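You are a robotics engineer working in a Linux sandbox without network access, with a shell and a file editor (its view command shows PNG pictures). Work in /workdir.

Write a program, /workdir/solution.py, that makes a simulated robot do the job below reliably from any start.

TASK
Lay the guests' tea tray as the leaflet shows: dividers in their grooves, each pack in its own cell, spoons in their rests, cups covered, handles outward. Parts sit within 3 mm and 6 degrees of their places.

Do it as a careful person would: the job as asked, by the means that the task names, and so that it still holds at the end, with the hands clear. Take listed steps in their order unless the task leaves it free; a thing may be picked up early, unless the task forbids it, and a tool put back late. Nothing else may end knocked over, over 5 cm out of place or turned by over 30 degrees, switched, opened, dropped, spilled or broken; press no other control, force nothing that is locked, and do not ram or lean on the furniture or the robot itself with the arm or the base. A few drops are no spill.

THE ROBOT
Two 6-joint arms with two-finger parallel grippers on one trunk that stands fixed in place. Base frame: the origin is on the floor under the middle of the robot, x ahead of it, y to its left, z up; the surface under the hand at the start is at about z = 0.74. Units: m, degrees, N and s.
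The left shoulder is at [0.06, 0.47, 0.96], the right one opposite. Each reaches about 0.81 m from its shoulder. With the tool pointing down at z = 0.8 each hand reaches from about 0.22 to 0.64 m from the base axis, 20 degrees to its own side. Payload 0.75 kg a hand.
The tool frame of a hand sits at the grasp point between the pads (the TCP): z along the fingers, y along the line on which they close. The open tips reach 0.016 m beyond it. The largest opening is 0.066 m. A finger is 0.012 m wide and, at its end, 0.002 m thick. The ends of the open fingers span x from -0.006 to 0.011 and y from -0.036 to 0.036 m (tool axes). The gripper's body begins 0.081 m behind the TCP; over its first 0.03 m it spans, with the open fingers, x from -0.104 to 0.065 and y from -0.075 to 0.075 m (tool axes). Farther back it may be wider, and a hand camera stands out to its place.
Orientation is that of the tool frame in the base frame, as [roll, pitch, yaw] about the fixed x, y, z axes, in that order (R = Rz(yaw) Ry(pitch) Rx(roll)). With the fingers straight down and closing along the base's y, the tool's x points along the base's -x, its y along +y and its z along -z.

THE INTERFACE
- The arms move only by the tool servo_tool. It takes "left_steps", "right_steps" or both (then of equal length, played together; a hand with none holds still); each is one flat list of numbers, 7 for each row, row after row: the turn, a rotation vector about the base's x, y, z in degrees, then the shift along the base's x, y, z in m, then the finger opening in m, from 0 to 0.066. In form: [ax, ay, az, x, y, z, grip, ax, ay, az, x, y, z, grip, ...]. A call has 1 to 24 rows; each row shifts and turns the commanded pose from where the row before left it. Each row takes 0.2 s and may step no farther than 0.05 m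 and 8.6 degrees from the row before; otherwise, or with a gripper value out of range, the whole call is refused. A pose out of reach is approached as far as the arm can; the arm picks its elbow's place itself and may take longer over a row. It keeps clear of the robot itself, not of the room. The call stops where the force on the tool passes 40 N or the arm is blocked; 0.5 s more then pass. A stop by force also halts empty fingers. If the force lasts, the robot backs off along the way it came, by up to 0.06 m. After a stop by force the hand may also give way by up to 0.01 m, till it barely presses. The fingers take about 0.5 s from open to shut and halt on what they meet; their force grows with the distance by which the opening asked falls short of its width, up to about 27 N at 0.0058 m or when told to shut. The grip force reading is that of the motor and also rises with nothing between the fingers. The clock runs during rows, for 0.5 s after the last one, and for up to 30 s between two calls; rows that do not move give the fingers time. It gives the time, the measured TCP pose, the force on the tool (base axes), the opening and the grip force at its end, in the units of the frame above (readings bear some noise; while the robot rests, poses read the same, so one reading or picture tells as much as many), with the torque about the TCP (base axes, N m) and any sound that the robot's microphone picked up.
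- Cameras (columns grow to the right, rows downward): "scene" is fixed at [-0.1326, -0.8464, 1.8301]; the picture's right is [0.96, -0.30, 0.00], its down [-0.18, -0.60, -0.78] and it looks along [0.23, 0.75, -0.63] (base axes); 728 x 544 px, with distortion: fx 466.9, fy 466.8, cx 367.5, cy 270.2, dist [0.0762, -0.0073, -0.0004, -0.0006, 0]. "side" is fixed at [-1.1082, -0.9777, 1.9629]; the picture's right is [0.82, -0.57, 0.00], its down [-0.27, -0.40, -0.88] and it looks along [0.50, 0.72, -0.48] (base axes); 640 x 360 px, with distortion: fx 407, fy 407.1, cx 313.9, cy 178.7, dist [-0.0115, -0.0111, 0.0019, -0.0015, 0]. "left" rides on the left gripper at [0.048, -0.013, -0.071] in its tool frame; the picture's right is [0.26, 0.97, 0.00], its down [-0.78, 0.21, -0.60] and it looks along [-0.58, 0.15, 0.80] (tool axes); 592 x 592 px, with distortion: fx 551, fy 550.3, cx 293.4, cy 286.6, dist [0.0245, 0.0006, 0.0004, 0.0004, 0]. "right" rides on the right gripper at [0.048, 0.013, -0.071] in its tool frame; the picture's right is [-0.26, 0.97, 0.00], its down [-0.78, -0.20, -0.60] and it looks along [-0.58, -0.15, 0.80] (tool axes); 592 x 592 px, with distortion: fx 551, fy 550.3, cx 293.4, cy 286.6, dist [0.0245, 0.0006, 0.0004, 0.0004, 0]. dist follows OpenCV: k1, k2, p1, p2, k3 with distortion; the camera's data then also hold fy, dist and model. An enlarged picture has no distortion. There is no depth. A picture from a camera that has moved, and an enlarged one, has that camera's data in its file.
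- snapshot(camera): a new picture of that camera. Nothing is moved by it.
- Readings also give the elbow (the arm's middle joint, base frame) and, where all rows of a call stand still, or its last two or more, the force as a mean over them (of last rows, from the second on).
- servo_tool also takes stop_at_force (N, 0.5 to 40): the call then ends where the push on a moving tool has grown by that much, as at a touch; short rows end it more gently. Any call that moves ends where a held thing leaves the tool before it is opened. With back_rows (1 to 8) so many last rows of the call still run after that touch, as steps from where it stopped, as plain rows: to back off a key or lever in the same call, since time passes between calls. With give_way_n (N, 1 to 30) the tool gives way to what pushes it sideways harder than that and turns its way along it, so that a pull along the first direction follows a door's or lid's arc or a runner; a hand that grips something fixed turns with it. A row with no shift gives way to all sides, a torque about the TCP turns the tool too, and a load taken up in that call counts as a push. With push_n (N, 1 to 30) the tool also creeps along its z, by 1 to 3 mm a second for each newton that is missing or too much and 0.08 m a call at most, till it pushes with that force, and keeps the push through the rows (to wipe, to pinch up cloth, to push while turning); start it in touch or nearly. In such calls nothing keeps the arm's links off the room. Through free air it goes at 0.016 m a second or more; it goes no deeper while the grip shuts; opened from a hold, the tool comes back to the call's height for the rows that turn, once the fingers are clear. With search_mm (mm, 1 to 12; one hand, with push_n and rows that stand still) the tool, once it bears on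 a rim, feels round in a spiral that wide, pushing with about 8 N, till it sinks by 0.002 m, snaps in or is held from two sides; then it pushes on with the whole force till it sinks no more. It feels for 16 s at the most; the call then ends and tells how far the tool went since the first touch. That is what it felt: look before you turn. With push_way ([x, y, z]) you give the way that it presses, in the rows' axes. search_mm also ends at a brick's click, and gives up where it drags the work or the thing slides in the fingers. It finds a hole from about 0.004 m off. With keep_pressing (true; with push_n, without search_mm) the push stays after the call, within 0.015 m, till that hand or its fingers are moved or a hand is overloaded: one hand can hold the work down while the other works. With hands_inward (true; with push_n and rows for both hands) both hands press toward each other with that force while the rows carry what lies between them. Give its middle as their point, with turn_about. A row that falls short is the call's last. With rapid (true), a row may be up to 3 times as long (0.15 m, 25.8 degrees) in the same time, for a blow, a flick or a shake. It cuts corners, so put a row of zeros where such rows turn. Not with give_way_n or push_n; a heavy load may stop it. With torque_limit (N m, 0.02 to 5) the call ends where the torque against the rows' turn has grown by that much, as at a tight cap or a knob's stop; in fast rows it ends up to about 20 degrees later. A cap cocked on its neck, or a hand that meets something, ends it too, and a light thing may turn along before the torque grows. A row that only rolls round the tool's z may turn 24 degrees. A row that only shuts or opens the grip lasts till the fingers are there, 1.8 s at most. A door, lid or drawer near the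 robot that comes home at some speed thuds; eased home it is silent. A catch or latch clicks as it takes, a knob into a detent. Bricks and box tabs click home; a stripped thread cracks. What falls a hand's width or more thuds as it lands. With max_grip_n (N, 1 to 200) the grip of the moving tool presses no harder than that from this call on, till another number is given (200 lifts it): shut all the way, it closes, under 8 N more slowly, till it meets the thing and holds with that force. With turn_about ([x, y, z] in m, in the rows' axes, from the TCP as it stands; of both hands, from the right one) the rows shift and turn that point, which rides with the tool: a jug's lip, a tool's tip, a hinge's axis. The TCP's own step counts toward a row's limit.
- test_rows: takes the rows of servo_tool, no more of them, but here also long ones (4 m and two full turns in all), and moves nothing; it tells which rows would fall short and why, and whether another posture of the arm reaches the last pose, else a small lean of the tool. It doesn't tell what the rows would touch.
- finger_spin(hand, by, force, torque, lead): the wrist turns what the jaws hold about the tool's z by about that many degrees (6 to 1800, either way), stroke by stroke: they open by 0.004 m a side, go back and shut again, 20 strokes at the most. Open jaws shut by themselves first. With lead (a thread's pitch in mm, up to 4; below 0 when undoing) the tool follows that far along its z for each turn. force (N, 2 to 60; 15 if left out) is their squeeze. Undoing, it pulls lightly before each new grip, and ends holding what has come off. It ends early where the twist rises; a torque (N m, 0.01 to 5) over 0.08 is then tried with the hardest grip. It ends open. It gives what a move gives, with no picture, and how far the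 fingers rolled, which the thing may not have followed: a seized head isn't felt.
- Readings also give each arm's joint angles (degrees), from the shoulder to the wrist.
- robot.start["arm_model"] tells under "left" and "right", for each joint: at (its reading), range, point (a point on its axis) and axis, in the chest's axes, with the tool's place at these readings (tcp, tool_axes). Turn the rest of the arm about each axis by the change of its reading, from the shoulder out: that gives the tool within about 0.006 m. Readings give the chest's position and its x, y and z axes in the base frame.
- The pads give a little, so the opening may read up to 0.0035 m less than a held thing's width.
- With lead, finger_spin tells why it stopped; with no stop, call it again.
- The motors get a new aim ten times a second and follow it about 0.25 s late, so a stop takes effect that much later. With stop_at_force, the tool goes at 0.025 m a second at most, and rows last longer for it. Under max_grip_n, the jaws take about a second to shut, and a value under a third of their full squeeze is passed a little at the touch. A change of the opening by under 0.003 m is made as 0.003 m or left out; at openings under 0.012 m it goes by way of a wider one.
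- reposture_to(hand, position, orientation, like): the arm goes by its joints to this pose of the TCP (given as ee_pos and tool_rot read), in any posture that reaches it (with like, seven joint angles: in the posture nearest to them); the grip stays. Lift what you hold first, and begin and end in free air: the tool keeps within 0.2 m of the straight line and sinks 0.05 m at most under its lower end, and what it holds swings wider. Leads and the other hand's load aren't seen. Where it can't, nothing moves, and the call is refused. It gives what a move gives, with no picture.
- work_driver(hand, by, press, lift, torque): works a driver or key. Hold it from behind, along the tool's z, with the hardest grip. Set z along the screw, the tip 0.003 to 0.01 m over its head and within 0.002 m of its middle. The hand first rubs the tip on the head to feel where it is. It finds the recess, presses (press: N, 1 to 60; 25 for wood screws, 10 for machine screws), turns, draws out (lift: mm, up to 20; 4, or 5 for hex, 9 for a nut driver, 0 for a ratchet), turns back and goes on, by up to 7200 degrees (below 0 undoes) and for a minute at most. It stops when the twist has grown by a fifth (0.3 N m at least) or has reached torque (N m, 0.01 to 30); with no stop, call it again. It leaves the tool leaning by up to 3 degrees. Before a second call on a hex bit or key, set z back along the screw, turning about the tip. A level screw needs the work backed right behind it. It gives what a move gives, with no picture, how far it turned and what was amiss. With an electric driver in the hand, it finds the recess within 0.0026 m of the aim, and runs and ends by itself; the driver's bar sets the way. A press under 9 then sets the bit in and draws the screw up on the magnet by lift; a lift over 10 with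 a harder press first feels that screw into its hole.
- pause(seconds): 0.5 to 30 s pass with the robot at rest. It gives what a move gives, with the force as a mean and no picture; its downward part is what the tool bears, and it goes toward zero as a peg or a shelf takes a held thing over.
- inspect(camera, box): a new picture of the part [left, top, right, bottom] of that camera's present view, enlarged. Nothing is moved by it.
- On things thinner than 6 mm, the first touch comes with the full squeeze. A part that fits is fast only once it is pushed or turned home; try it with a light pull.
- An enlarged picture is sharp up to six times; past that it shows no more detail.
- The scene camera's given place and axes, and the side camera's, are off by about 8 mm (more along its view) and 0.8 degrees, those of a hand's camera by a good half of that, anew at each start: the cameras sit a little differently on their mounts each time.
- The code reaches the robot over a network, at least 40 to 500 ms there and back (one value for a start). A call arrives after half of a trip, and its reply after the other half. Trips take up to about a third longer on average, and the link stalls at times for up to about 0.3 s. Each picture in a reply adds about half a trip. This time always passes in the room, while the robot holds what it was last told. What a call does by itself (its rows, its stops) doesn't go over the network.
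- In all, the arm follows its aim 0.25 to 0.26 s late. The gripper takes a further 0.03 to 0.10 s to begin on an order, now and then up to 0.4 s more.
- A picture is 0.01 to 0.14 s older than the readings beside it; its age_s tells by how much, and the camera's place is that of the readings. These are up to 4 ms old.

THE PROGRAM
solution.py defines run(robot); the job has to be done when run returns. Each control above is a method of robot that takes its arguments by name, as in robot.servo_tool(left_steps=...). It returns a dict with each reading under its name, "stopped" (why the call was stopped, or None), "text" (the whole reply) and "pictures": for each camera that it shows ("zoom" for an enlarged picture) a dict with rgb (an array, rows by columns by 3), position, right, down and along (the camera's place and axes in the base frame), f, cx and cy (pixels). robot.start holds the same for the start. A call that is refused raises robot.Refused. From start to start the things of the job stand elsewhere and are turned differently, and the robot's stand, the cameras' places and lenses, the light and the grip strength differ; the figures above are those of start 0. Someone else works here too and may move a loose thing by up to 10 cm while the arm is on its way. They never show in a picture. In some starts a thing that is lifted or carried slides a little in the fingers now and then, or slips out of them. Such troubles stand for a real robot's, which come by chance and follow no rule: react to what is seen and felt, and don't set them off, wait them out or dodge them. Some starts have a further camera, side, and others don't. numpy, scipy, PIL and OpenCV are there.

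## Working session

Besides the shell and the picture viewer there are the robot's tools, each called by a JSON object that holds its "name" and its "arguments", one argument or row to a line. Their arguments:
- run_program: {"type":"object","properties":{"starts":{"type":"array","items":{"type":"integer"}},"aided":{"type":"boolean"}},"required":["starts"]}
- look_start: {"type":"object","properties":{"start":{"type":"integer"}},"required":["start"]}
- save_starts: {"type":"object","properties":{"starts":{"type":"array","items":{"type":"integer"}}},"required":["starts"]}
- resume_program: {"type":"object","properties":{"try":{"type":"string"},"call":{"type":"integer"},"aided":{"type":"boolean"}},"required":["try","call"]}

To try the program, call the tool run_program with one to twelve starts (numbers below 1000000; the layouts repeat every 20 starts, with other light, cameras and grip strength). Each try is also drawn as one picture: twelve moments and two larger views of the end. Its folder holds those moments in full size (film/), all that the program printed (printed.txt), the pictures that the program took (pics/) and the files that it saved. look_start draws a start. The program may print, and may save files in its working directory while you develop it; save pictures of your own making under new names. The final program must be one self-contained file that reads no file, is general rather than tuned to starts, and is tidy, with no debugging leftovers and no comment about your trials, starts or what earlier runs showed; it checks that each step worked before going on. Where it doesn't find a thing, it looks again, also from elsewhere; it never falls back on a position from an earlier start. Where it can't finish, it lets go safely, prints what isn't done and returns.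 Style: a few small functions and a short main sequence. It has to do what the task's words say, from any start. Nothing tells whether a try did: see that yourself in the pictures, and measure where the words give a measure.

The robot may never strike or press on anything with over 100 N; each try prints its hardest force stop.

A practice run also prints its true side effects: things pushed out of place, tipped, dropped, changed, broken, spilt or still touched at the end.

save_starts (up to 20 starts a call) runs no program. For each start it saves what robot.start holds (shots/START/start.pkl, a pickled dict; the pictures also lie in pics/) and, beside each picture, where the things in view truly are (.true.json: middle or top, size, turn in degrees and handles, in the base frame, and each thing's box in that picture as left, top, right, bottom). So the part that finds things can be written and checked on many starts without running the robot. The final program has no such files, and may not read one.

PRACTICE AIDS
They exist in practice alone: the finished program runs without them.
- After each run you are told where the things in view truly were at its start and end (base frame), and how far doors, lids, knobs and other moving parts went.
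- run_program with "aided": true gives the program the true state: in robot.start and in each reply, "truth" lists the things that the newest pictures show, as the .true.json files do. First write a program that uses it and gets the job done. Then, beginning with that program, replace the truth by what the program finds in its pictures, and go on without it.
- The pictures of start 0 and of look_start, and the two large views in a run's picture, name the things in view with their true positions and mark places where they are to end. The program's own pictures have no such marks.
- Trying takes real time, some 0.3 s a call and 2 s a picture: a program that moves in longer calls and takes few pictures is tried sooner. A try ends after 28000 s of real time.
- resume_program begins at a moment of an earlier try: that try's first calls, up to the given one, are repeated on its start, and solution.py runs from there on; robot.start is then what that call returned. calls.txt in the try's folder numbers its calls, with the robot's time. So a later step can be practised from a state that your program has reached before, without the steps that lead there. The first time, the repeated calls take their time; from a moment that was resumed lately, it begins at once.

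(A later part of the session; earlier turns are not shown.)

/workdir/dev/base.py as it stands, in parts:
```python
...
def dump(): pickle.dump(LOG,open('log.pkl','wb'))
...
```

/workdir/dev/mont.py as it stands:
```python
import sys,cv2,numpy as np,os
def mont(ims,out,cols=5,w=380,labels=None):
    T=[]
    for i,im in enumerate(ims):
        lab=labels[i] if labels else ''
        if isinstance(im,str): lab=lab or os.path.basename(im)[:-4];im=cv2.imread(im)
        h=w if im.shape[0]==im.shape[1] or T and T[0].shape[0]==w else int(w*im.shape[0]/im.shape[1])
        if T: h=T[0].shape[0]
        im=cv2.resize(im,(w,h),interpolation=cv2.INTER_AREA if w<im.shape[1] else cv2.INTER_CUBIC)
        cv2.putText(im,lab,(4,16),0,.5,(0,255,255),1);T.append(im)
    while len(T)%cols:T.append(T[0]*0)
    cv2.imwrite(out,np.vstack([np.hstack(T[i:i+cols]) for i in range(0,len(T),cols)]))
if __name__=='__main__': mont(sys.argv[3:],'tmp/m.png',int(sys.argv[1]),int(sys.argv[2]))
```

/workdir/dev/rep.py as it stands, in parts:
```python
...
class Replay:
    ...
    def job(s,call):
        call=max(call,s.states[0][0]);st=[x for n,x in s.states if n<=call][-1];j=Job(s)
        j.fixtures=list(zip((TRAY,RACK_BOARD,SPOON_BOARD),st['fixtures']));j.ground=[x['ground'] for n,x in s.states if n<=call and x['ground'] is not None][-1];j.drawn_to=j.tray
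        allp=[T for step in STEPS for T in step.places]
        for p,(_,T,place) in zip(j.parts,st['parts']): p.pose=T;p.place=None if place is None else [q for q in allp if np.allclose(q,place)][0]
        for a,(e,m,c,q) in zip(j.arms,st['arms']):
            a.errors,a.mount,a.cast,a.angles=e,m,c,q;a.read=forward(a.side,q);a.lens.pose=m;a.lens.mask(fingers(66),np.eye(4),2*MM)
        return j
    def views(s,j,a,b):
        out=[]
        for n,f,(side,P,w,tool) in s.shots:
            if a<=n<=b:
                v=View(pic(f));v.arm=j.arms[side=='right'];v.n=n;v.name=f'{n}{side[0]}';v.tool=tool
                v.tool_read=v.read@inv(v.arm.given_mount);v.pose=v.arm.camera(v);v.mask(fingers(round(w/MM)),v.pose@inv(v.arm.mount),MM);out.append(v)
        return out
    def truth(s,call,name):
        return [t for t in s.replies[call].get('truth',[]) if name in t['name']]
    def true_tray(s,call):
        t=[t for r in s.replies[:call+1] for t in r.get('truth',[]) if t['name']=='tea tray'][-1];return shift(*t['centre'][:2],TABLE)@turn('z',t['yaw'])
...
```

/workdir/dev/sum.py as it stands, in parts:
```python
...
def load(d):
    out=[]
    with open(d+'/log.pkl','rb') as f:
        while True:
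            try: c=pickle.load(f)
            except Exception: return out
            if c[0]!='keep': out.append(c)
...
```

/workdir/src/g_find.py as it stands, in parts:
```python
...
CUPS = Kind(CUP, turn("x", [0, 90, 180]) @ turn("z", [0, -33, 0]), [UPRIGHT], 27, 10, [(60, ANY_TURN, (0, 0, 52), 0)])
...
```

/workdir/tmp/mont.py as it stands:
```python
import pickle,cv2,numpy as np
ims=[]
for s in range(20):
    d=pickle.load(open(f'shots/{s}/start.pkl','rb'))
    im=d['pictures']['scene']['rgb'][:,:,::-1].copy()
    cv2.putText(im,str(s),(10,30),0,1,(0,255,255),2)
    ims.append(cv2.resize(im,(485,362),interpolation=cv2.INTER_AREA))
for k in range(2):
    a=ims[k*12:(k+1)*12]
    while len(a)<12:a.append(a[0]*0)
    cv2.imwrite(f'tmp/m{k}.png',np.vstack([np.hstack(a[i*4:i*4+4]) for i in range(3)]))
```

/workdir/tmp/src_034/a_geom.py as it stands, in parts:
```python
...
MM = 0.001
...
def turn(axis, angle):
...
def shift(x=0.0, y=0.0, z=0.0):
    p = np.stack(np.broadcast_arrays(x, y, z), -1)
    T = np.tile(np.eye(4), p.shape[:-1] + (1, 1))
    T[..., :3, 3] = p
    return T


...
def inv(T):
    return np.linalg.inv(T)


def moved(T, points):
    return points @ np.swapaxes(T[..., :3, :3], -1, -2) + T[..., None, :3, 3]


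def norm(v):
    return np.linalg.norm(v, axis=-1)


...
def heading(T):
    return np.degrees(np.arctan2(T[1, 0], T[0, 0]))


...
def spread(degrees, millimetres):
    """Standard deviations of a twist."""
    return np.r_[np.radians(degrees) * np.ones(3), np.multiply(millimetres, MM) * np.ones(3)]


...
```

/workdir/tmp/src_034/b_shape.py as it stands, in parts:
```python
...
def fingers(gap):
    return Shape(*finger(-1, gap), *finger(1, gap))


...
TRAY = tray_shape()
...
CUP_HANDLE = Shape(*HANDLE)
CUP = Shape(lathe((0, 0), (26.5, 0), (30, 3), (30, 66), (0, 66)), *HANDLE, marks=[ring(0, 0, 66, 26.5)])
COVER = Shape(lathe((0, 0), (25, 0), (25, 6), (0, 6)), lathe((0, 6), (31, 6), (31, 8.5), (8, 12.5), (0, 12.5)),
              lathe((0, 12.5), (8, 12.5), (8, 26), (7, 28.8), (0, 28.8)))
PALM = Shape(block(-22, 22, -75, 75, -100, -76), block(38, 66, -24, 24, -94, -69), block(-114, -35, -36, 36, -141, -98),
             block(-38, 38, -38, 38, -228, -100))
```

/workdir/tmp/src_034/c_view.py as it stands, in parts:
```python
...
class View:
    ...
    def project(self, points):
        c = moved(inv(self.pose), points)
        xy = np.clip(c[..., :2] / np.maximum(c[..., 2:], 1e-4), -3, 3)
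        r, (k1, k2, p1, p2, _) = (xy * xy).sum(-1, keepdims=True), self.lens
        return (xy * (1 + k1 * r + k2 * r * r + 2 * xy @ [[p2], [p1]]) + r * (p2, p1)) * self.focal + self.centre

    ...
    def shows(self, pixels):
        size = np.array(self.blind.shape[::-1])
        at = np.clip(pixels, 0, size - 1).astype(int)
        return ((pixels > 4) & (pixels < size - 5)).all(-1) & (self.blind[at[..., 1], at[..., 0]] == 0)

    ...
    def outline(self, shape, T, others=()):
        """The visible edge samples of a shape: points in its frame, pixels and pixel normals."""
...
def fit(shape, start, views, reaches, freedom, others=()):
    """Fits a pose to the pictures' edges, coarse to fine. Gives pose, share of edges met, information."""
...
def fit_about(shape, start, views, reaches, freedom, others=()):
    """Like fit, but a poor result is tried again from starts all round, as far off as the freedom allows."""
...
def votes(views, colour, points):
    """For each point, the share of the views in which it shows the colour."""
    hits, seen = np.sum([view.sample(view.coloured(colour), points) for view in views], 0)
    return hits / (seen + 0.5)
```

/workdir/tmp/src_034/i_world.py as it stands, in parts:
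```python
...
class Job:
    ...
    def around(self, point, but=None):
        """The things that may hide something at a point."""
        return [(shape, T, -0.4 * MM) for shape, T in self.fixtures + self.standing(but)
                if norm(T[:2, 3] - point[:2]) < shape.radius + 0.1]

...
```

```bash
cd /workdir && cat src/d_arm.py; cat dev/rep.py; cat dev/t1.py dev/tl.sh; cat dev/stage.py
```

```text
# ---------------------------------------------------------------- the arms

PLAY = np.array([0.13, 0.8, 0.42, 0.2, 0.2, 0.2])
ERROR_SPREAD = np.r_[2, 2, 2, 2, 2, 4, spread((0.4, 0.4, 0.01), 2), spread(0.3, 0.7)]


def sag(q):
    """How far the motors' aims have to lie from the joint angles q to bear the arm's weight."""
    reach = UPPER * np.sin(np.radians(q[..., 1] + BEND)) + FORE * np.sin(np.radians(q[..., 1] + q[..., 2]))
    return np.multiply.outer(reach, (0, -1.9, 0, 0, 0, 0)) + (0, -0.3, -0.35, 0, 0, 0)


class Trouble(Exception):
    """A step did not work out. What stands round the given poses has to be looked at anew."""

    def __init__(self, text, *poses):
        super().__init__(text)
        self.poses = poses


class Arm:
    """One arm. Its methods take and give true poses; the calibration links them to the motors' readings."""

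    def __init__(self, robot, side):
        self.robot, self.side, self.errors = robot, side, np.zeros(18)
        self.take(robot.start)
        self.aim, self.adrift, self.wrist, self.gap = self.read, True, self.angles[3:], OPEN
        self.bias, self.partner = np.zeros(6), None
        self.lens = View(robot.start["pictures"][side])
        self.mount = self.given_mount = inv(self.read) @ self.lens.read
        self.lens.mask(fingers(66), self.read, 2 * MM)

    def take(self, reply):
        """Keeps a reply's readings; the joint angles and the tool's pose refine each other."""
        read = rolled(reply[self.side + "_tool_rot"], reply[self.side + "_ee_pos"])
        q, weight = np.delete(reply[self.side + "_joint angles"], 2), 1 / spread(1, 1)
        back = inv(forward(self.side, q))
        J = np.array([untwist(back @ T) for T in forward(self.side, q + 0.01 * np.eye(6))]) * 100 * weight
        self.angles = q + np.linalg.solve(J @ J.T + np.eye(6), J @ (untwist(back @ read) * weight))
        self.read, self.width = forward(self.side, self.angles), reply[self.side + "_width"]
        self.force = np.array(reply[self.side + "_ft_force"])  #D

    def base(self, errors):
        return shift(*shoulder(self.side)) @ twist(errors[6:12]) @ shift(*-shoulder(self.side))

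    def true(self, read, errors=None):
        e = self.errors if errors is None else errors
        return self.base(e) @ forward(self.side, inverse(self.side, read) + e[:6]) @ twist(e[12:])

    def solve(self, T):
        """Motor angles for true tool poses."""
        return inverse(self.side, inv(self.base(self.errors)) @ T @ inv(twist(self.errors[12:]))) - self.errors[:6]

    @property
    def tool(self):
        return self.true(self.read)

    def look(self, closely_at=None):
        """A view by the hand's camera, enlarged if points are given."""
        if closely_at is None:
            view = View(self.robot.snapshot(camera=self.side)["pictures"][self.side])
        else:
            pixels = self.lens.project(moved(inv(self.tool), closely_at))
            half = np.clip(np.ptp(pixels, axis=0).max() / 2, 50, 200)
            middle = np.clip((pixels.min(0) + pixels.max(0)) / 2, half, len(self.lens.rgb) - half)
            box = np.int32([middle - half, middle + half]).ravel().tolist()
            view = View(self.robot.inspect(camera=self.side, box=box)["pictures"]["zoom"])
        view.arm, view.tool_read = self, view.read @ inv(self.given_mount)
        view.pose = self.camera(view)
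        view.mask(fingers(round(self.width / MM)), view.pose @ inv(self.mount), 1 * MM)
        keep("view", self.side, view.pose, self.width, self.tool)  #D
        return view

    def camera(self, view, errors=None):
        return self.true(view.tool_read, errors) @ self.mount

    def jump(self, T):
        """Goes by the joints to an absolute pose, which also fixes the pose that later rows start from."""
        q = self.solve(T) + sag(self.solve(T))
        T = forward(self.side, q)
        rot, position = Rotation.from_matrix(T[:3, :3]).as_euler("xyz", degrees=True).round(1), T[:3, 3].round(4)
        with contextlib.suppress(self.robot.Refused):
            self.take(self.robot.reposture_to(hand=self.side, position=position.tolist(), orientation=rot.tolist(),
                                              like=np.insert(q, 2, 0).tolist()))
            self.aim, self.adrift, self.wrist, self.bias = rolled(rot, position), False, q[3:], np.zeros(6)

    def row(self, T):
        """The next row toward a commanded pose, rounded so that the wrist keeps its place; and whether it arrives."""
        spin = np.degrees(untwist(T @ inv(self.aim))[:3])
        share = min(1, 8.45 / (norm(spin) + 1e-9), 0.0495 / (norm((T - self.aim)[:3, 3]) + 1e-9))
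        spin = (share * spin).round(1)
        R = Rotation.from_rotvec(spin, degrees=True).as_matrix() @ self.aim[:3, :3]
        step = (share * (T - self.aim)[:3, 3] + (share == 1) * HAND * (R[:, 2] - T[:3, 2])).round(4)
        self.aim = pose(R, self.aim[:3, 3] + step)
        return [float(v) for v in (*spin, *step, self.gap)], share == 1

    def send(self, poses, **options):
        """Plays commanded poses, one a row."""
        while poses:
            rows = []
            while poses and len(rows) < 24 * 7:
                row, arrives = self.row(poses[0])
                rows, poses = rows + row, poses[int(arrives):]
            reply = self.robot.servo_tool(**{self.side + "_steps": rows}, **options)
            self.take(reply)
            self.partner.take(reply)
            if reply["stopped"]:
                self.aim, self.adrift, self.partner.adrift = self.read, True, True
                raise Trouble(reply["stopped"], self.tool)
            if "out of reach" in reply["text"]:
                note("SHORT", [line for line in reply["text"].splitlines() if "out of reach" in line])  #D
                self.aim, self.adrift = forward(self.side, self.angles + sag(self.angles)), True

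    def follow(self, legs, pace=1.0, touching=False):
        """Goes along legs of motor angles, taking up each joint's play. In free air it also learns from its lag."""
        poses, way = [], [self.angles]
        for waypoints in legs:
            way = np.vstack([way[-1], waypoints])
            steps = np.diff(way, axis=0)
            leads = self.lead(way[1:], np.sign(steps) * (abs(steps) > 0.05), touching)
            aims = np.minimum(way + np.vstack([leads[0], leads]), np.add(JOINT_HIGH, (5, 0.9, 5, 5, 4, 5)))
            poses, self.wrist = poses + eased(self.side, aims, pace), aims[-1, 3:]
        self.send(poses)
        if not touching:
            lag = np.clip(way[-1] - self.angles, -1.5, 1.5)
            self.learn((0.3, 0.8, 0.6, 0.2, 0.2, 0.2) * (abs(steps[-1]) > PLAY) * lag)

    def lead(self, q, directions, touching):
        """How far the aims have to run ahead of the joints. Seeking touch, the shoulder must not fall short."""
        bias = np.maximum(self.bias, np.where(np.arange(6) == 1, 0.1, -np.inf)) if touching else self.bias
        return sag(q) + bias + PLAY * directions

    def learn(self, change):
        self.bias = np.clip(self.bias + change, -0.7, 0.5)

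    def move(self, T, pace=0.5, touching=False):
        self.follow([self.solve(T)], pace, touching)

    def steps_to(self, point, target):
        """The turns of waist, shoulder and elbow that take a point of the tool to a target, and each one's way."""
        here, *near = moved(self.true(forward(self.side, self.angles + 0.01 * np.eye(4, 6, -1))), point[None])[:, 0]
        J = 100 * (np.array(near) - here)
        steps = np.linalg.solve(J.T, target - here)
        return steps, steps * [norm(J[0]), norm(J[1]), norm(np.cross(J[2], unit(J[1])))]

    def nudge(self, steps, touching=False):
        """Turns waist, shoulder and elbow a little. The wrist, which moves in jerks, keeps its aim."""
        steps = np.clip(steps, -1.5, 1.5)
        goal = self.angles[:3] + steps
        lead = self.lead(self.angles, np.r_[np.where(steps != 0, np.sign(steps), (0, 0.6, 0)), 0, 0, 0], touching)[:3]
        self.send([forward(self.side, np.r_[goal + lead, self.wrist])])
        if not touching:
            self.learn(np.r_[0.35 * (steps != 0) * np.clip(goal - self.angles[:3], -0.4, 0.4), 0, 0, 0])

    def trim(self, point, target, tolerance, height=0.0, tries=10):
        """Lines a point of the tool up with a target, so that the shoulder alone would lower it there from a height."""
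        for _ in range(tries):
            steps, ways = self.steps_to(point, target)
            steps[1], ways[1] = steps[1] * (1 - height / ways[1]), (ways[1] - height) * tolerance / (1.4 * MM)
            if (abs(ways) < tolerance).all():
                break
            self.nudge(steps * (abs(ways) > 0.7 * tolerance))
        note("   trim", _, ways * 1e3, self.bias[:3])  #D

    def dip(self, point, target, depth, more=0.0):
        """Lowers a point of the tool with the shoulder alone, to a depth beyond a target and some degrees more."""
        steps, ways = self.steps_to(point, target)
        self.nudge(np.array([0, steps[1] * (1 + depth / ways[1]) + more, 0]), touching=True)

    def set_gap(self, gap, **options):
        self.gap = gap
        self.send([self.aim], **options)


def eased(side, way, pace):
    """Row poses along a line of joint angles, slow at both ends."""
    way = interp1d(np.linspace(0, 1, len(way)), way, axis=0)
    T = forward(side, way(np.linspace(0, 1, 70)))
    spin = Rotation.from_matrix(T[1:, :3, :3] @ T[:-1, :3, :3].swapaxes(1, 2)).magnitude()
    length = np.r_[0, np.maximum(norm(np.diff(T[:, :3, 3], axis=0)) / 0.048, np.degrees(spin) / 8.2).cumsum()] / pace
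    count = int(length[-1]) + 2 - (length[-1] < 0.4)
    speeds = np.minimum(1, np.minimum(np.arange(count) + 0.5, count - np.arange(count) - 0.5))
    progress = np.r_[0, speeds.cumsum()] / speeds.sum() * length[-1]
    return list(forward(side, way(np.interp(progress, length, np.linspace(0, 1, 70)))))
"""rebuilds views and job states of a dev run"""
from off import *
class Replay:
    def __init__(s,run):
        s.run=run=run if '/' in run else '/workdir/runs/'+run;s.raw=calls(run);s.files=[f for f in sorted(glob.glob(run+'/pics/*.png'),key=lambda f:int(os.path.basename(f).split('_')[0])) if '/000_' not in f]
        s.start=with_pics(run,0,s.raw[0][2]);s.shots=[];s.states=[];s.replies=[];n=-1;k=0
        s.files=[f for f in s.files]
        for name,a,r in s.raw:
            if name!='keep':
                n+=1;s.replies.append(r)
                if name in('snapshot','inspect'): k+=1
            elif a=='view': s.shots.append((n,s.files[k-1],r))
            elif a=='job': s.states.append((n,r[0]))
        s.ground=next((st['ground'] for _,st in s.states if st['ground'] is not None),None)
    def job(s,call):
        call=max(call,s.states[0][0]);st=[x for n,x in s.states if n<=call][-1];j=Job(s)
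        j.fixtures=list(zip((TRAY,RACK_BOARD,SPOON_BOARD),st['fixtures']));j.ground=[x['ground'] for n,x in s.states if n<=call and x['ground'] is not None][-1];j.drawn_to=j.tray
        allp=[T for step in STEPS for T in step.places]
        for p,(_,T,place) in zip(j.parts,st['parts']): p.pose=T;p.place=None if place is None else [q for q in allp if np.allclose(q,place)][0]
        for a,(e,m,c,q) in zip(j.arms,st['arms']):
            a.errors,a.mount,a.cast,a.angles=e,m,c,q;a.read=forward(a.side,q);a.lens.pose=m;a.lens.mask(fingers(66),np.eye(4),2*MM)
        return j
    def views(s,j,a,b):
        out=[]
        for n,f,(side,P,w,tool) in s.shots:
            if a<=n<=b:
                v=View(pic(f));v.arm=j.arms[side=='right'];v.n=n;v.name=f'{n}{side[0]}';v.tool=tool
                v.tool_read=v.read@inv(v.arm.given_mount);v.pose=v.arm.camera(v);v.mask(fingers(round(w/MM)),v.pose@inv(v.arm.mount),MM);out.append(v)
        return out
    def truth(s,call,name):
        return [t for t in s.replies[call].get('truth',[]) if name in t['name']]
    def true_tray(s,call):
        t=[t for r in s.replies[:call+1] for t in r.get('truth',[]) if t['name']=='tea tray'][-1];return shift(*t['centre'][:2],TABLE)@turn('z',t['yaw'])
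def sheet(ims,cols,f='/workdir/tmp/m.png'):
    ims=list(ims);ims+=[ims[0]*0]*(-len(ims)%cols);cv2.imwrite(f,np.vstack([np.hstack(ims[i:i+cols]) for i in range(0,len(ims),cols)]))
"""truth in the tray frame at snapshots: t1.py run name first last"""
import sys; sys.path.insert(0,'dev')
from off import *
run,name,a,b=sys.argv[1],sys.argv[2],int(sys.argv[3]),int(sys.argv[4])
C=[c for c in calls(run) if c[0]!='keep']
tray=None
for i,(n,k,r) in enumerate(C[:b]):
    for t in r.get('truth',[]):
        if t['name']=='tea tray': tray=shift(*t['centre'][:2],TABLE)@turn('z',t['yaw'])
    if i>=a and n=='snapshot':
        print(i,k['camera'],[((moved(inv(tray),np.array([t['centre']]))[0]*1e3).round(1).tolist(),round((t.get('yaw',0)-heading(tray)+180)%360-180,1),{x:t[x] for x in t if x in('tilt','tilted','lying')}) for t in r.get('truth',[]) if t['name']==name])
        last=[t for t in r.get('truth',[]) if t['name']==name]
print(last[:1])
#!/bin/bash
# tl.sh RUN from to : condensed timeline
awk -v a=$2 -v b=$3 '{n=substr($2,2)+0} n>=a && n<=b' /workdir/runs/$1/notes.txt | grep -E "${4:-CARRY|TROUBLE|pull |located|SHORT|lowered}" | sed -E 's/stopped in row [0-9]+ \((left|right) hand\): //; s/; the commanded pose is now the measured one//; s/ +/ /g; s/^ ?[0-9]+ //; s/np.float64//g' | cut -c1-${5:-125}


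# dev only: leaves parts in awkward poses, and has each fallen-looking one dragged once
_take_stock, _next_carry = take_stock, next_carry
def bring(job, part, rest, yaws=range(0, 360, 30)):
    kind = part.kind
    for _ in range(3):
        if abs(tilt(part.pose) - tilt(rest)) < 15: return True
        ter = job.terrain(part); spots = ter.level_spots(job.tray, 26, 0.03)
        spots = spots[(spots[:, 0, 3] > ter.front + 0.09) & (abs(spots[:, 1, 3] - part.pose[1, 3]) < 0.2)]
        goals = (spots[:, None] @ turn('z', yaws) @ rest).reshape(-1, 4, 4)
        goals = goals[ter.lack(moved(goals, skin(kind.shape.hulls, 8 * MM)), 3) < 11.5 * MM]
        goals = goals[np.random.default_rng(0).permutation(len(goals))[:14]]
        stops = possible_stops(kind, part.pose @ turn('x', 90) if tilt(part.pose) < 45 else part.pose, [], job.tray, ter)[::5] if tilt(rest) > 100 else []
        plans = [plan_carry(job.arms, kind, part.pose, G, stops, ter) for G in goals]
        c = min(plans, key=lambda c: c.cost) if plans else None
        note('STAGE', part.name, len(goals), c and c.cost, c and tilt(c.end))
        if c is None or np.isinf(c.cost): return False
        try: carry_over(job, part, c)
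        except Trouble as t:
            note('STAGE trouble', t); job.doubts += [T[:2, 3] for T in t.poses]; recover(job)
            if part.pose is None: return False
    return abs(tilt(part.pose) - tilt(rest)) < 15
def take_stock(job):
    _take_stock(job)
    first = lambda kind: max([p for p in job.parts if p.kind is kind and p.pose is not None], key=lambda p: tilt(p.pose) - 10 * p.pose[0, 3])
    mode = int(abs(job.tray[0, 3]) * 1e6) % 2
    for kind, rest, dragged in ((MILKS, 2, mode), (DIVIDERS, 0, 1), (SPOONS, 0, 1), (COVERS, 0, 1), (CUPS, 2, 0))[:4 + (not mode)]:
        part = first(kind)
        ok = bring(job, part, kind.rests[rest]) if kind is not SPOONS else None
        if kind is SPOONS:
            ter = job.terrain(part); S = possible_stops(kind, part.pose, [], job.tray, ter)
            c = min((plan_carry(job.arms, kind, part.pose, G, [], ter) for G in S[::4] if G[0, 3] > ter.front + 0.08), key=lambda c: c.cost)
            try: carry_over(job, part, c); ok = True
            except Trouble as t: job.doubts += [T[:2, 3] for T in t.poses]
        note('STAGED', part.name, ok)
        if ok and dragged: drag(job, part)
        elif part.pose is not None: job.doubts.append(part.pose[:2, 3]); part.lose()
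        recover(job)
CAP = 2500
```

```bash
cd /workdir && cat dev/debug.py dev/off.py dev/wv.py; ls runs | tail -50; grep -n "cup" runs/035_start62/notes.txt | tail -50 | cut -c1-170
```

```text
import pickle as _pk, time as _tm, traceback as _tb
np.set_printoptions(precision=3, suppress=True, linewidth=200)
class Recorder:
    def __init__(s, robot):
        s.r, s.Refused, s.start, s.f, s.n, s.truth = robot, robot.Refused, robot.start, open('log.pkl', 'wb'), 0, robot.start.get('truth')
        s.keep('start', {}, robot.start)
    def keep(s, name, k, r):
        d = {a: b for a, b in r.items() if a != 'pictures'}
        d['pictures'] = {c: {a: b for a, b in p.items() if a != 'rgb'} for c, p in r.get('pictures', {}).items()}
        s.last = d; s.time = d.get('time_s', s.__dict__.get('time', 0)); s.truth = d.get('truth', s.truth)
        _pk.dump((name, k, d), s.f); s.f.flush()
    def __getattr__(s, name):
        def call(**k):
            s.n += 1
            if s.time > CAP and k.get('camera') != 'scene': raise TimeoutError('cap')
            try: r = getattr(s.r, name)(**k)
            except s.Refused as e:
                _pk.dump((name, k, {'refused': str(e)}), s.f); raise
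            s.keep(name, k, r); return r
        return call
_run = run
def run(robot):
    global REC
    REC = robot if 'replay' in dir(type(robot)) else Recorder(robot)
    try: _run(REC)
    except Exception: note('CRASH', _tb.format_exc()); print('CRASH', _tb.format_exc().splitlines()[-1])
    try: REC.snapshot(camera='scene')
    except Exception: pass
    import resource; print('cpu %.0f s, %d MB' % (_tm.process_time(), resource.getrusage(0).ru_maxrss / 1024))

def state(job):
    return dict(fixtures=[T for _, T in job.fixtures], parts=[(p.name, p.pose, p.place) for p in job.parts], arms=[(a.errors, a.mount, getattr(a, 'cast', None), a.angles) for a in job.arms], ground=None if getattr(job, 'kept', 0) is job.ground else (setattr(job, 'kept', job.ground) or job.ground))
def note(*a):
    if a[0].startswith('   ') and not VERBOSE: return
    print('%4.0f' % REC.time, '#%d' % REC.n, *[('%.2f' % x if isinstance(x, (float, np.floating)) else np.round(x, 2) if isinstance(x, np.ndarray) else x) for x in a], file=NOTES, flush=True)
def dp(A, B):
    x = untwist(inv(A) @ B); return 'mm[%.1f %.1f %.1f] deg[%.1f %.1f %.1f]' % (*x[3:] * 1e3, *np.degrees(x[:3]))
def keep(name, *a):
    _pk.dump(('keep', name, a), REC.f); REC.f.flush()
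VERBOSE = True
CAP = 2400
NOTES = open('notes.txt', 'w')
"""offline helpers on top of src/*"""
import sys,os,glob,json,pickle,time
sys.path.insert(0,'/workdir/dev')
from mont import mont
def src(*names):
    for n in names: exec(compile(open(n).read(),n,'exec'),globals())
note=keep=lambda *a:None
dp=lambda A,B:'mm%s deg%s'%((untwist(inv(A)@B)[3:]*1e3).round(1),np.degrees(untwist(inv(A)@B)[:3]).round(1))
src(*sorted(glob.glob('/workdir/src/[a-z]_*.py')))
np.set_printoptions(precision=3,suppress=True,linewidth=200)
def read_tool(r,side): return pose(Rotation.from_euler('xyz',r[side+'_tool_rot'],degrees=True).as_matrix(),r[side+'_ee_pos'])
def pic(f):
    c=json.load(open(f[:-3]+'json'));c['rgb']=cv2.imread(f)[...,::-1];return c
def load_old(run):
    L=pickle.load(open(run+'/log.pkl','rb'));S=[l for l in L if l['kind']=='snap']
    fs=[f for f in sorted(glob.glob(run+'/pics/*.png')) if '/000_' not in f];vs=[]
    for l,f in zip(S,fs):
        v=View(pic(f));v.name=os.path.basename(f)[:-4];v.side=l['side'];v.tool=read_tool(l['arm'],v.side);v.width=l['arm'][v.side+'_width'];v.l=l;vs.append(v)
    return L,vs
def darkmask(vs):
    m=np.percentile([v.rgb.max(2) for v in vs],85,axis=0)<45
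    m=cv2.dilate(cv2.morphologyEx(m.astype(np.uint8),cv2.MORPH_CLOSE,np.ones((41,41))),np.ones((13,13)))
    for v in vs: v.blind=m
def draw(v,items,s=1,box=None,gamma=.7,others=()):
    im=(255*(v.rgb[...,::-1]/255)**gamma).astype(np.uint8)
    x0,y0,w=(0,0,im.shape[0]) if box is None else box
    M=np.array([[s,0,-x0*s],[0,s,-y0*s]],float);im=cv2.warpAffine(im,M,(int(w*s*(im.shape[1]/im.shape[0] if box is None else 1)),int(w*s)),flags=cv2.INTER_CUBIC)
    for k,(sh,T) in enumerate(items):
        _,u,n=v.outline(sh,T,others)
        for p in (u-(x0,y0))*s: cv2.circle(im,tuple(np.int32(p*16)),15,[(0,255,255),(255,0,255),(0,0,255),(255,255,0)][k%4],-1,cv2.LINE_AA,4)
    return im
def crop(v,sh,T,size=400,pad=1.25,items=None,**k):
    u=v.project(moved(T,sh.corners));c=(u.min(0)+u.max(0))/2;w=(u.max(0)-u.min(0)).max()*pad
    return cv2.resize(draw(v,[(sh,T)] if items is None else items,size/w,(c[0]-w/2,c[1]-w/2,w),**k),(size,size))

def calls(run):
    out=[]
    with open(run+'/log.pkl','rb') as f:
        while True:
            try: out.append(pickle.load(f))
            except EOFError: return out
def with_pics(run,i,r):
    r=dict(r);r['pictures']={c:dict(p,rgb=cv2.imread(f'{run}/pics/{i:03d}_{c}.png')[...,::-1]) for c,p in r.get('pictures',{}).items()};return r
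class Snaps:
    """feeds the recorded snapshots of a run"""
    def __init__(s,run): s.run,s.C=run,calls(run);s.start=with_pics(run,0,s.C[0][2]);s.truth=s.start.get('truth')
    def views(s,arms,last=None):
        out=[]
        for i,(name,k,r) in enumerate(s.C[:last]):
            if 'left_ee_pos' in r:
                for a in arms.values(): a.take(r)
            if name=='snapshot' and k['camera'] in arms:
                s.snapshot=lambda camera:with_pics(s.run,i,r);v=arms[k['camera']].look();v.name=f'{i}{k["camera"][0]}';out.append(v)
        return out
    def truths(s):
        seen={}
        for _,_,r in s.C:
            for t in r.get('truth',[]): seen[t['name'],tuple(np.round(t['centre'],3))]=t
        return list(seen.values())
def dataset(run):
    S=Snaps(run);arms={s:Arm(S,s) for s in SIGN};return S,arms,S.views(arms)

class Survey:
    """013 dataset: pictures only"""
    def __init__(s,n):
        s.n=n;s.run=f'/workdir/runs/013_start{n}';s.start=pickle.load(open(f'/workdir/shots/{n}/start.pkl','rb'))
        s.arms={k:Arm(s,k) for k in SIGN};s.views=[]
        for f in sorted(glob.glob(s.run+'/pics/*.png')):
            if '/000_' in f: continue
            side=f[:-4].split('_')[-1];s.snapshot=lambda camera:{'pictures':{side:pic(f)}}
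            v=s.arms[side].look();v.name=os.path.basename(f)[:5];s.views.append(v)
        seen={}
        for f in glob.glob(f'/workdir/shots/{n}/pics/*.true.json'):
            d=json.load(open(f));d=d['things'] if isinstance(d,dict) else d
            for t in d: seen[t['name'],tuple(np.round(t['centre'],3))]=t
        s.truth=list(seen.values())
SET=[0,1,2,3,4,5,7,11,13,15,18]

def calibrated(n):
    S=Survey(n);S.F,A=pickle.load(open(f'/workdir/tmp/cal{n}.pkl','rb'))
    for a,x in zip(S.arms.values(),A): a.errors,a.mount,a.cast,a.lens.blind=x;a.lens.pose=a.mount
    for v in S.views: v.pose=v.arm.camera(v);v.blind=v.arm.lens.blind
    tr=[t for t in S.truth if t['name']=='tea tray'][0]
    S.to_truth=shift(*tr['centre'][:2],TABLE)@turn('z',tr['yaw'])@inv(S.F[0][1])
    return S
"""wv.py RUN kindname call..: the two watched views before these calls, with fits"""
from rep import *
R=Replay(sys.argv[1]);ims=[]
W=[];n=-1
for name,a,r in R.raw:
    if name!='keep': n+=1
    elif a=='watch': W.append((n,r))
for arg in sys.argv[2:]:
    kn,call=arg.split(":");call=int(call);shape=globals()[kn]
    j=R.job(call);vs=[]
    for n,(tool,hold,tray,width,st) in [w for w in W if w[0]<=call][-2:]:
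        v=R.views(j,n,n)[0];T=tool@hold
        standing=[(p.kind.shape,P,MM) for p,(_,P,_) in zip(j.parts,st['parts']) if P is not None]
        others=[(fingers(round(width/MM)),tool,MM),(PALM,tool,0),*standing]
        t,score,_=fit_about(TRAY,tray,[v],(18,12,7,4,2,2),spread(0.15,3),[*others,(shape,T,4*MM)]);v.pose=tray@inv(t)@v.pose;vs.append(v)
    T2,s,_=fit_about(shape,T,vs,(14,9,5,3,2,2),spread(1.5,3),[*others,(TRAY,tray,0)]);print(call,s,dp(T,T2),(inv(tray)@T2)[:3,3]*1e3,[(inv(R.true_tray(call))@np.r_[t['centre'],1])[:3]*1e3 for t in R.truth(call,{'CUP':'tea cup','COVER':'cover','SPOON':'spoon'}.get(kn,'zz'))])
    ims+=[cv2.resize(draw(v,[(TRAY,tray),(shape,T2)],others=others),(440,440)) for v in vs]
sheet(ims,min(4,len(ims)))
027_start8
028_start8
029_start20
029_start22
029_start24
029_start25
029_start27
029_start28
029_start29
029_start30
029_start31
029_start32
030_start14
030_start16
030_start25
030_start28
031_start14
031_start16
031_start25
031_start28
032_start19
032_start21
032_start23
032_start26
032_start33
032_start35
032_start37
032_start38
032_start49
032_start52
033_start34
033_start40
033_start42
033_start43
033_start44
033_start45
033_start47
033_start48
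033_start69
033_start72
034_start41
034_start58
034_start63
034_start67
034_start89
034_start92
035_start56
035_start61
035_start62
035_start78
14:  85 #42  located cup 0.70 [ 625.17 -300.15  746.44] 12.92
15:  85 #42  located cup 0.68 [ 572.26 -103.55  748.33] 0.08
77: 367 #163 STAGE cup 12 21.80 0.00
78: 380 #165   confirm cup 0.56 87 mm[-0.4 -0.9 -0.1] deg[0.1 -0.1 0.0]
80: 382 #167   confirm cup 0.56 89 mm[0.2 -0.2 0.0] deg[0.0 0.1 0.0]
85: 398 #176   confirm cup 0.20 79 mm[0.5 0.2 0.1] deg[-0.4 0.4 -0.0]
90: 422 #188  fallen cup 0.54 [ 464. -442.  741.] 0 0.54 [ 464. -442.  741.] 0 0.54 [ 464. -442.  741.] 0
91: 422 #188  located cup 0.54 [ 464.07 -442.34  740.76] 0.18
92: 422 #188 STAGE cup 12 15.64 90.00
93: 439 #190   confirm cup 0.75 86 mm[-0.5 -0.2 -0.0] deg[0.2 -0.1 -0.0]
95: 441 #192   confirm cup 0.73 98 mm[-0.2 0.3 0.1] deg[0.1 0.1 -0.0]
100: 459 #202   confirm cup 0.46 92 mm[-0.8 -0.8 1.6] deg[-0.4 0.8 -0.1]
101: 459 #202 STAGE cup 12 5.85 180.00
102: 466 #204   confirm cup 0.44 101 mm[-1.2 -0.9 1.0] deg[-0.6 0.5 -0.3]
104: 468 #206   confirm cup 0.56 72 mm[-0.1 0.3 -0.0] deg[0.1 0.0 0.7]
109: 493 #219   confirm cup 0.56 105 mm[-0.9 1.8 -0.2] deg[0.1 -0.1 1.1]
110: 493 #219 STAGED cup True
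115: 516 #231  fallen cup 0.47 [ 349. -396.  808.] 180 0.47 [ 349. -396.  808.] 180 0.47 [ 349. -396.  808.] 180
116: 516 #231  located cup 0.47 [ 349.14 -395.55  807.61] 179.67
474:1433 #743 CARRY cup right 6.25 [ 0.57 -0.1 ] 0.08 [0.38 0.02] 0.00 lean [15.94 16.  ] 60 
475:1445 #747   confirm cup 0.63 71 mm[-0.4 -0.8 -0.2] deg[0.1 -0.1 -0.6]
477:1449 #751   confirm cup 0.61 108 mm[0.2 -0.8 -0.0] deg[-0.3 -0.0 -0.3]
489:1484 #773   confirm cup 0.68 74 mm[0.4 -1.2 0.5] deg[0.6 -0.1 0.4]
490:1484 #773 CARRY cup left 0.95 [0.38 0.02] 0.00 [0.39 0.23] 0.00 lean [8. 8.] 60 
491:1493 #777   confirm cup 0.68 72 mm[0.5 -1.3 0.6] deg[0.2 0.2 1.1]
493:1498 #781   confirm cup 0.63 81 mm[-0.1 -0.3 0.5] deg[-0.2 -0.1 0.2]
504:1540 #806   confirm cup 0.57 67 mm[-0.5 -0.4 0.2] deg[0.2 -0.2 0.6]
505:1540 #806   off cup [0. 0. 0.] 0.00
506:1540 #806 CARRY cup right 19.25 [ 0.35 -0.4 ] 179.67 [ 0.47 -0.24] 90.00 lean [44.14 46.08] 60 
507:1548 #810   confirm cup 0.54 99 mm[-0.6 -0.5 0.6] deg[-0.0 0.1 -1.0]
509:1550 #812   confirm cup 0.62 76 mm[0.3 0.1 0.3] deg[-0.0 0.1 -0.0]
515:1573 #825   confirm cup 0.03 100 mm[-0.1 -0.1 -0.2] deg[-0.1 0.1 0.0]
516:1573 #825 TROUBLE ('cup',) it does not stand where it was put
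521:1595 #837  fallen cup 0.48 [ 438. -218.  778.] 90 0.15 [ 426. -170.  765.] 102 0.11 [ 433. -174.  764.] 102
522:1595 #837  located cup 0.48 [ 438.47 -218.02  778.25] 90.03
523:1595 #837 CARRY cup right 10.05 [ 0.44 -0.22] 90.03 [ 0.46 -0.45] 0.00 lean [42.32 48.  ] 60 
524:1612 #839   confirm cup 0.53 103 mm[-0.1 -0.2 1.5] deg[-0.5 -0.2 -0.2]
526:1616 #843   confirm cup 0.44 105 mm[0.1 -0.2 0.2] deg[-0.3 -0.2 -0.3]
531:1634 #853   confirm cup 0.56 106 mm[-0.1 0.1 -0.1] deg[0.0 -0.1 -0.1]
532:1634 #853 CARRY cup right 0.87 [ 0.46 -0.45] 0.00 [0.38 0.02] 0.00 lean [8. 8.] 60 
533:1642 #856   confirm cup 0.62 59 mm[-0.6 -0.2 0.9] deg[0.2 -0.1 -0.4]
535:1645 #859   confirm cup 0.55 69 mm[-0.1 -0.3 -0.2] deg[-0.2 -0.2 -0.0]
546:1682 #883   confirm cup 0.72 57 mm[-0.8 -0.5 0.4] deg[0.3 0.2 -0.2]
547:1682 #883   off cup [0. 0. 0.] 0.00
550:1703 #893   confirm cup 0.68 430 mm[-0.6 -0.8 0.2] deg[0.1 -0.0 0.9]
551:1703 #893   confirm cup 0.70 415 mm[-0.2 -0.2 0.5] deg[-0.1 -0.2 -0.0]
573:1703 #893   off cup [-0.18 -0.25  0.5 ] 0.23
574:1703 #893   off cup [-0.56 -0.84  0.23] 0.94
647:1868 #997   off cup [-0.18 -0.25  0.5 ] 0.23
648:1868 #997   off cup [-0.56 -0.84  0.23] 0.94
```

```bash
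cd /workdir && cat > dev/c0.py <<'EOF'
"""cup yaw benchmark: collects cases -> tmp/cups.pkl"""
from rep import *
import re
cases=[]
for run in sorted(glob.glob('/workdir/runs/03[2-5]_start*')):
    R=Replay(run);name=os.path.basename(run);seen=set();last_review=0
    for line in open(run+'/notes.txt'):
        m=re.match(r' *\d+ #(\d+) (.*)',line)
        if not m: continue
        n,t=int(m[1]),m[2]
        if t.startswith('REVIEW'): last_review=n
        mm=re.match(r' +confirm cup ([\d.]+) (\d+)',t)
        if mm and n not in seen:
            seen.add(n);multi=int(mm[2])>170
            cases.append((name,'review' if multi else 'single',last_review if multi else n,n))
        if t.startswith('CARRY'): cur=t.split()[1]
        if t.strip().startswith('watched') and cur=='cup': cases.append((name,'watch',n-3,n))
print(len(cases),collections.Counter(c[1] for c in cases))
pickle.dump(cases,open('/workdir/tmp/cups.pkl','wb'))
R=Replay('035_start62')
for n in (794,868,893,859,843): print(n,R.truth(n,'tea cup'))
EOF
cd dev && python c0.py; grep -n "watched" ../runs/035_start62/notes.txt | tail -8
```

```text
421 Counter({'single': 296, 'watch': 64, 'review': 61})
794 [{'name': 'tea cup', 'centre': [0.397, 0.235, 0.804], 'size': [0.083, 0.06, 0.066], 'yaw': 78.0, 'tilt': 0, 'foot_top_z': [0.771, 0.837]}, {'name': 'tea cup', 'centre': [0.341, -0.388, 0.773], 'size': [0.083, 0.06, 0.066], 'yaw': 86.0, 'tilt': 180, 'foot_top_z': [0.74, 0.806]}]
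868 [{'name': 'tea cup', 'centre': [0.399, 0.237, 0.783], 'size': [0.083, 0.06, 0.066], 'yaw': 78.0, 'tilt': 0, 'foot_top_z': [0.75, 0.816]}, {'name': 'tea cup', 'centre': [0.377, -0.001, 0.796], 'size': [0.083, 0.06, 0.066], 'yaw': -89.0, 'tilt': 0, 'foot_top_z': [0.762, 0.829]}]
893 [{'name': 'tea cup', 'centre': [0.399, 0.237, 0.783], 'size': [0.083, 0.06, 0.066], 'yaw': 78.0, 'tilt': 0, 'foot_top_z': [0.75, 0.816]}, {'name': 'tea cup', 'centre': [0.377, 0.001, 0.783], 'size': [0.083, 0.06, 0.066], 'yaw': -89.0, 'tilt': 0, 'foot_top_z': [0.75, 0.816]}]
859 [{'name': 'tea cup', 'centre': [0.399, 0.237, 0.783], 'size': [0.083, 0.06, 0.066], 'yaw': 78.0, 'tilt': 0, 'foot_top_z': [0.75, 0.816]}, {'name': 'tea cup', 'centre': [0.437, -0.453, 0.773], 'size': [0.083, 0.06, 0.066], 'yaw': -176.0, 'tilt': 0, 'foot_top_z': [0.74, 0.806]}]
843 [{'name': 'tea cup', 'centre': [0.399, 0.237, 0.783], 'size': [0.083, 0.06, 0.066], 'yaw': 78.0, 'tilt': 0, 'foot_top_z': [0.75, 0.816]}, {'name': 'tea cup', 'centre': [0.399, -0.218, 0.772], 'size': [0.083, 0.06, 0.066], 'yaw': -117.0, 'tilt': 90, 'foot_top_z': [0.725, 0.819]}]
439:1385 #714   watched 0.69 1 mm[-1.7 0.1 -0.5] deg[-0.6 2.6 -0.9]
447:1406 #730   watched 0.70 1 mm[0.2 -0.3 0.2] deg[-0.0 -3.4 0.6]
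483:1473 #764   watched 0.72 1 mm[0.1 1.1 -0.4] deg[0.2 0.1 -0.1]
499:1526 #794   watched 0.73 1 mm[-2.7 1.4 5.1] deg[-0.1 -0.2 -0.2]
541:1665 #868   watched 0.66 1 mm[-0.1 1.1 -0.7] deg[0.1 0.2 0.5]
584:1735 #909   watched 0.57 1 mm[1.3 -0.5 -0.1] deg[0.2 0.3 0.1]
599:1788 #944   watched 0.58 1 mm[0.5 0.4 -0.4] deg[0.1 0.4 -0.1]
615:1832 #972   watched 0.56 1 mm[1.4 -1.1 1.3] deg[-0.0 0.2 0.2]
```

```bash
cd /workdir && cat > dev/c1.py <<'EOF'
"""cup yaw benchmark"""
from rep import *
def true_cups(R,n,j):
    out=[]
    for t in R.truth(n,'tea cup'):
        if t['tilt']<8:
            c=np.array(t['centre']);T=shift(c[0],c[1],t['foot_top_z'][0])@turn('z',t['yaw'])@shift(-0.0115)
            out.append(j.tray@inv(R.true_tray(n))@T)
    return out
def cases(kinds,part=0,parts=1):
    C=pickle.load(open('/workdir/tmp/cups.pkl','rb'));runs=sorted({c[0] for c in C})[part::parts]
    for run in runs:
        R=Replay(run);W=[];n=-1
        for name,a,r in R.raw:
            if name!='keep': n+=1
            elif a=='watch': W.append((n,r))
        for _,kind,a,b in [c for c in C if c[0]==run and c[1] in kinds]:
            j=R.job(b)
            if kind=='watch':
                vs=[]
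                for n,(tool,hold,tray,width,st) in [w for w in W if w[0]<=b][-2:]:
                    v=R.views(j,n,n)[0];T=tool@hold
                    standing=[(p.kind.shape,P,MM) for p,(_,P,_) in zip(j.parts,st['parts']) if P is not None]
                    others=[(fingers(round(width/MM)),tool,MM),(PALM,tool,0),*standing]
                    t,score,_=fit_about(TRAY,tray,[v],(18,12,7,4,2,2),spread(0.15,3),[*others,(CUP,T,4*MM)]);v.pose=tray@inv(t)@v.pose;vs.append(v)
                tc=[c for c in true_cups(R,b,j) if norm((c-T)[:3,3])<0.02]
                if tc: yield run,kind,b,vs,tc[0],[*others,(TRAY,tray,0)]
            else:
                vs=R.views(j,a,b)
                if not vs: continue
                for T in true_cups(R,b,j):
                    if sum(v.shows(v.project(moved(T,CUPS.middle[None]))).all() for v in vs)>=min(2,len(vs)) and min(norm((v.pose-T)[:3,3]) for v in vs)<(0.25 if kind=='single' else 0.5):
                        others=[o for o in j.around(T[:3,3]) if not (o[0] is CUP and (norm((o[1]-T)[:3,3])<0.04))]
                        if not any(o[0] is COVER and norm((o[1]-T)[:2,3])<0.02 for o in others): yield run,kind,b,vs,T,others
def yawerr(T,T0): return heading(inv(T0)@T)
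if __name__=='__main__':
    out=[]
    for run,kind,b,vs,T0,others in cases(sys.argv[1].split(','),int(sys.argv[2]),2):
        reach=(16,10,6,3,2,2) if kind=='watch' else (10,6,3,2,1.5) if kind=='single' else (5,3,2,1,1)
        T,s,_=fit(CUP,T0,vs,reach,spread(1,2),others)
        rows=[]
        for a in np.r_[-48:49:2,52:312:4]:
            A=T@turn('z',a)
            r=[a]
            for reaches in ((1.5,),(3,1.5,1.5)):
                B,e,_=fit(CUP_HANDLE,A,vs,reaches,spread((0.1,0.1,3),0.1),[*others,(CUP,A,-2*MM)])
                r+=[yawerr(B,T0),e]
            r+=[votes(vs,'white',moved(A,CUP_HANDLE.corners[::6])).mean(),sum(len(v.outline(CUP_HANDLE,A,[*others,(CUP,A,-2*MM)])[0]) for v in vs)]
            rows.append(r)
        out.append((run,kind,b,s,yawerr(T,T0),np.array(rows)))
    pickle.dump(out,open(f'/workdir/tmp/c1_{sys.argv[1]}_{sys.argv[2]}.pkl','wb'))
EOF
cd dev && export OMP_NUM_THREADS=1 && time (python c1.py review,watch 0 & python c1.py review,watch 1; wait)
```

```text
real	3m33.796s
user	6m50.966s
sys	0m2.786s
```

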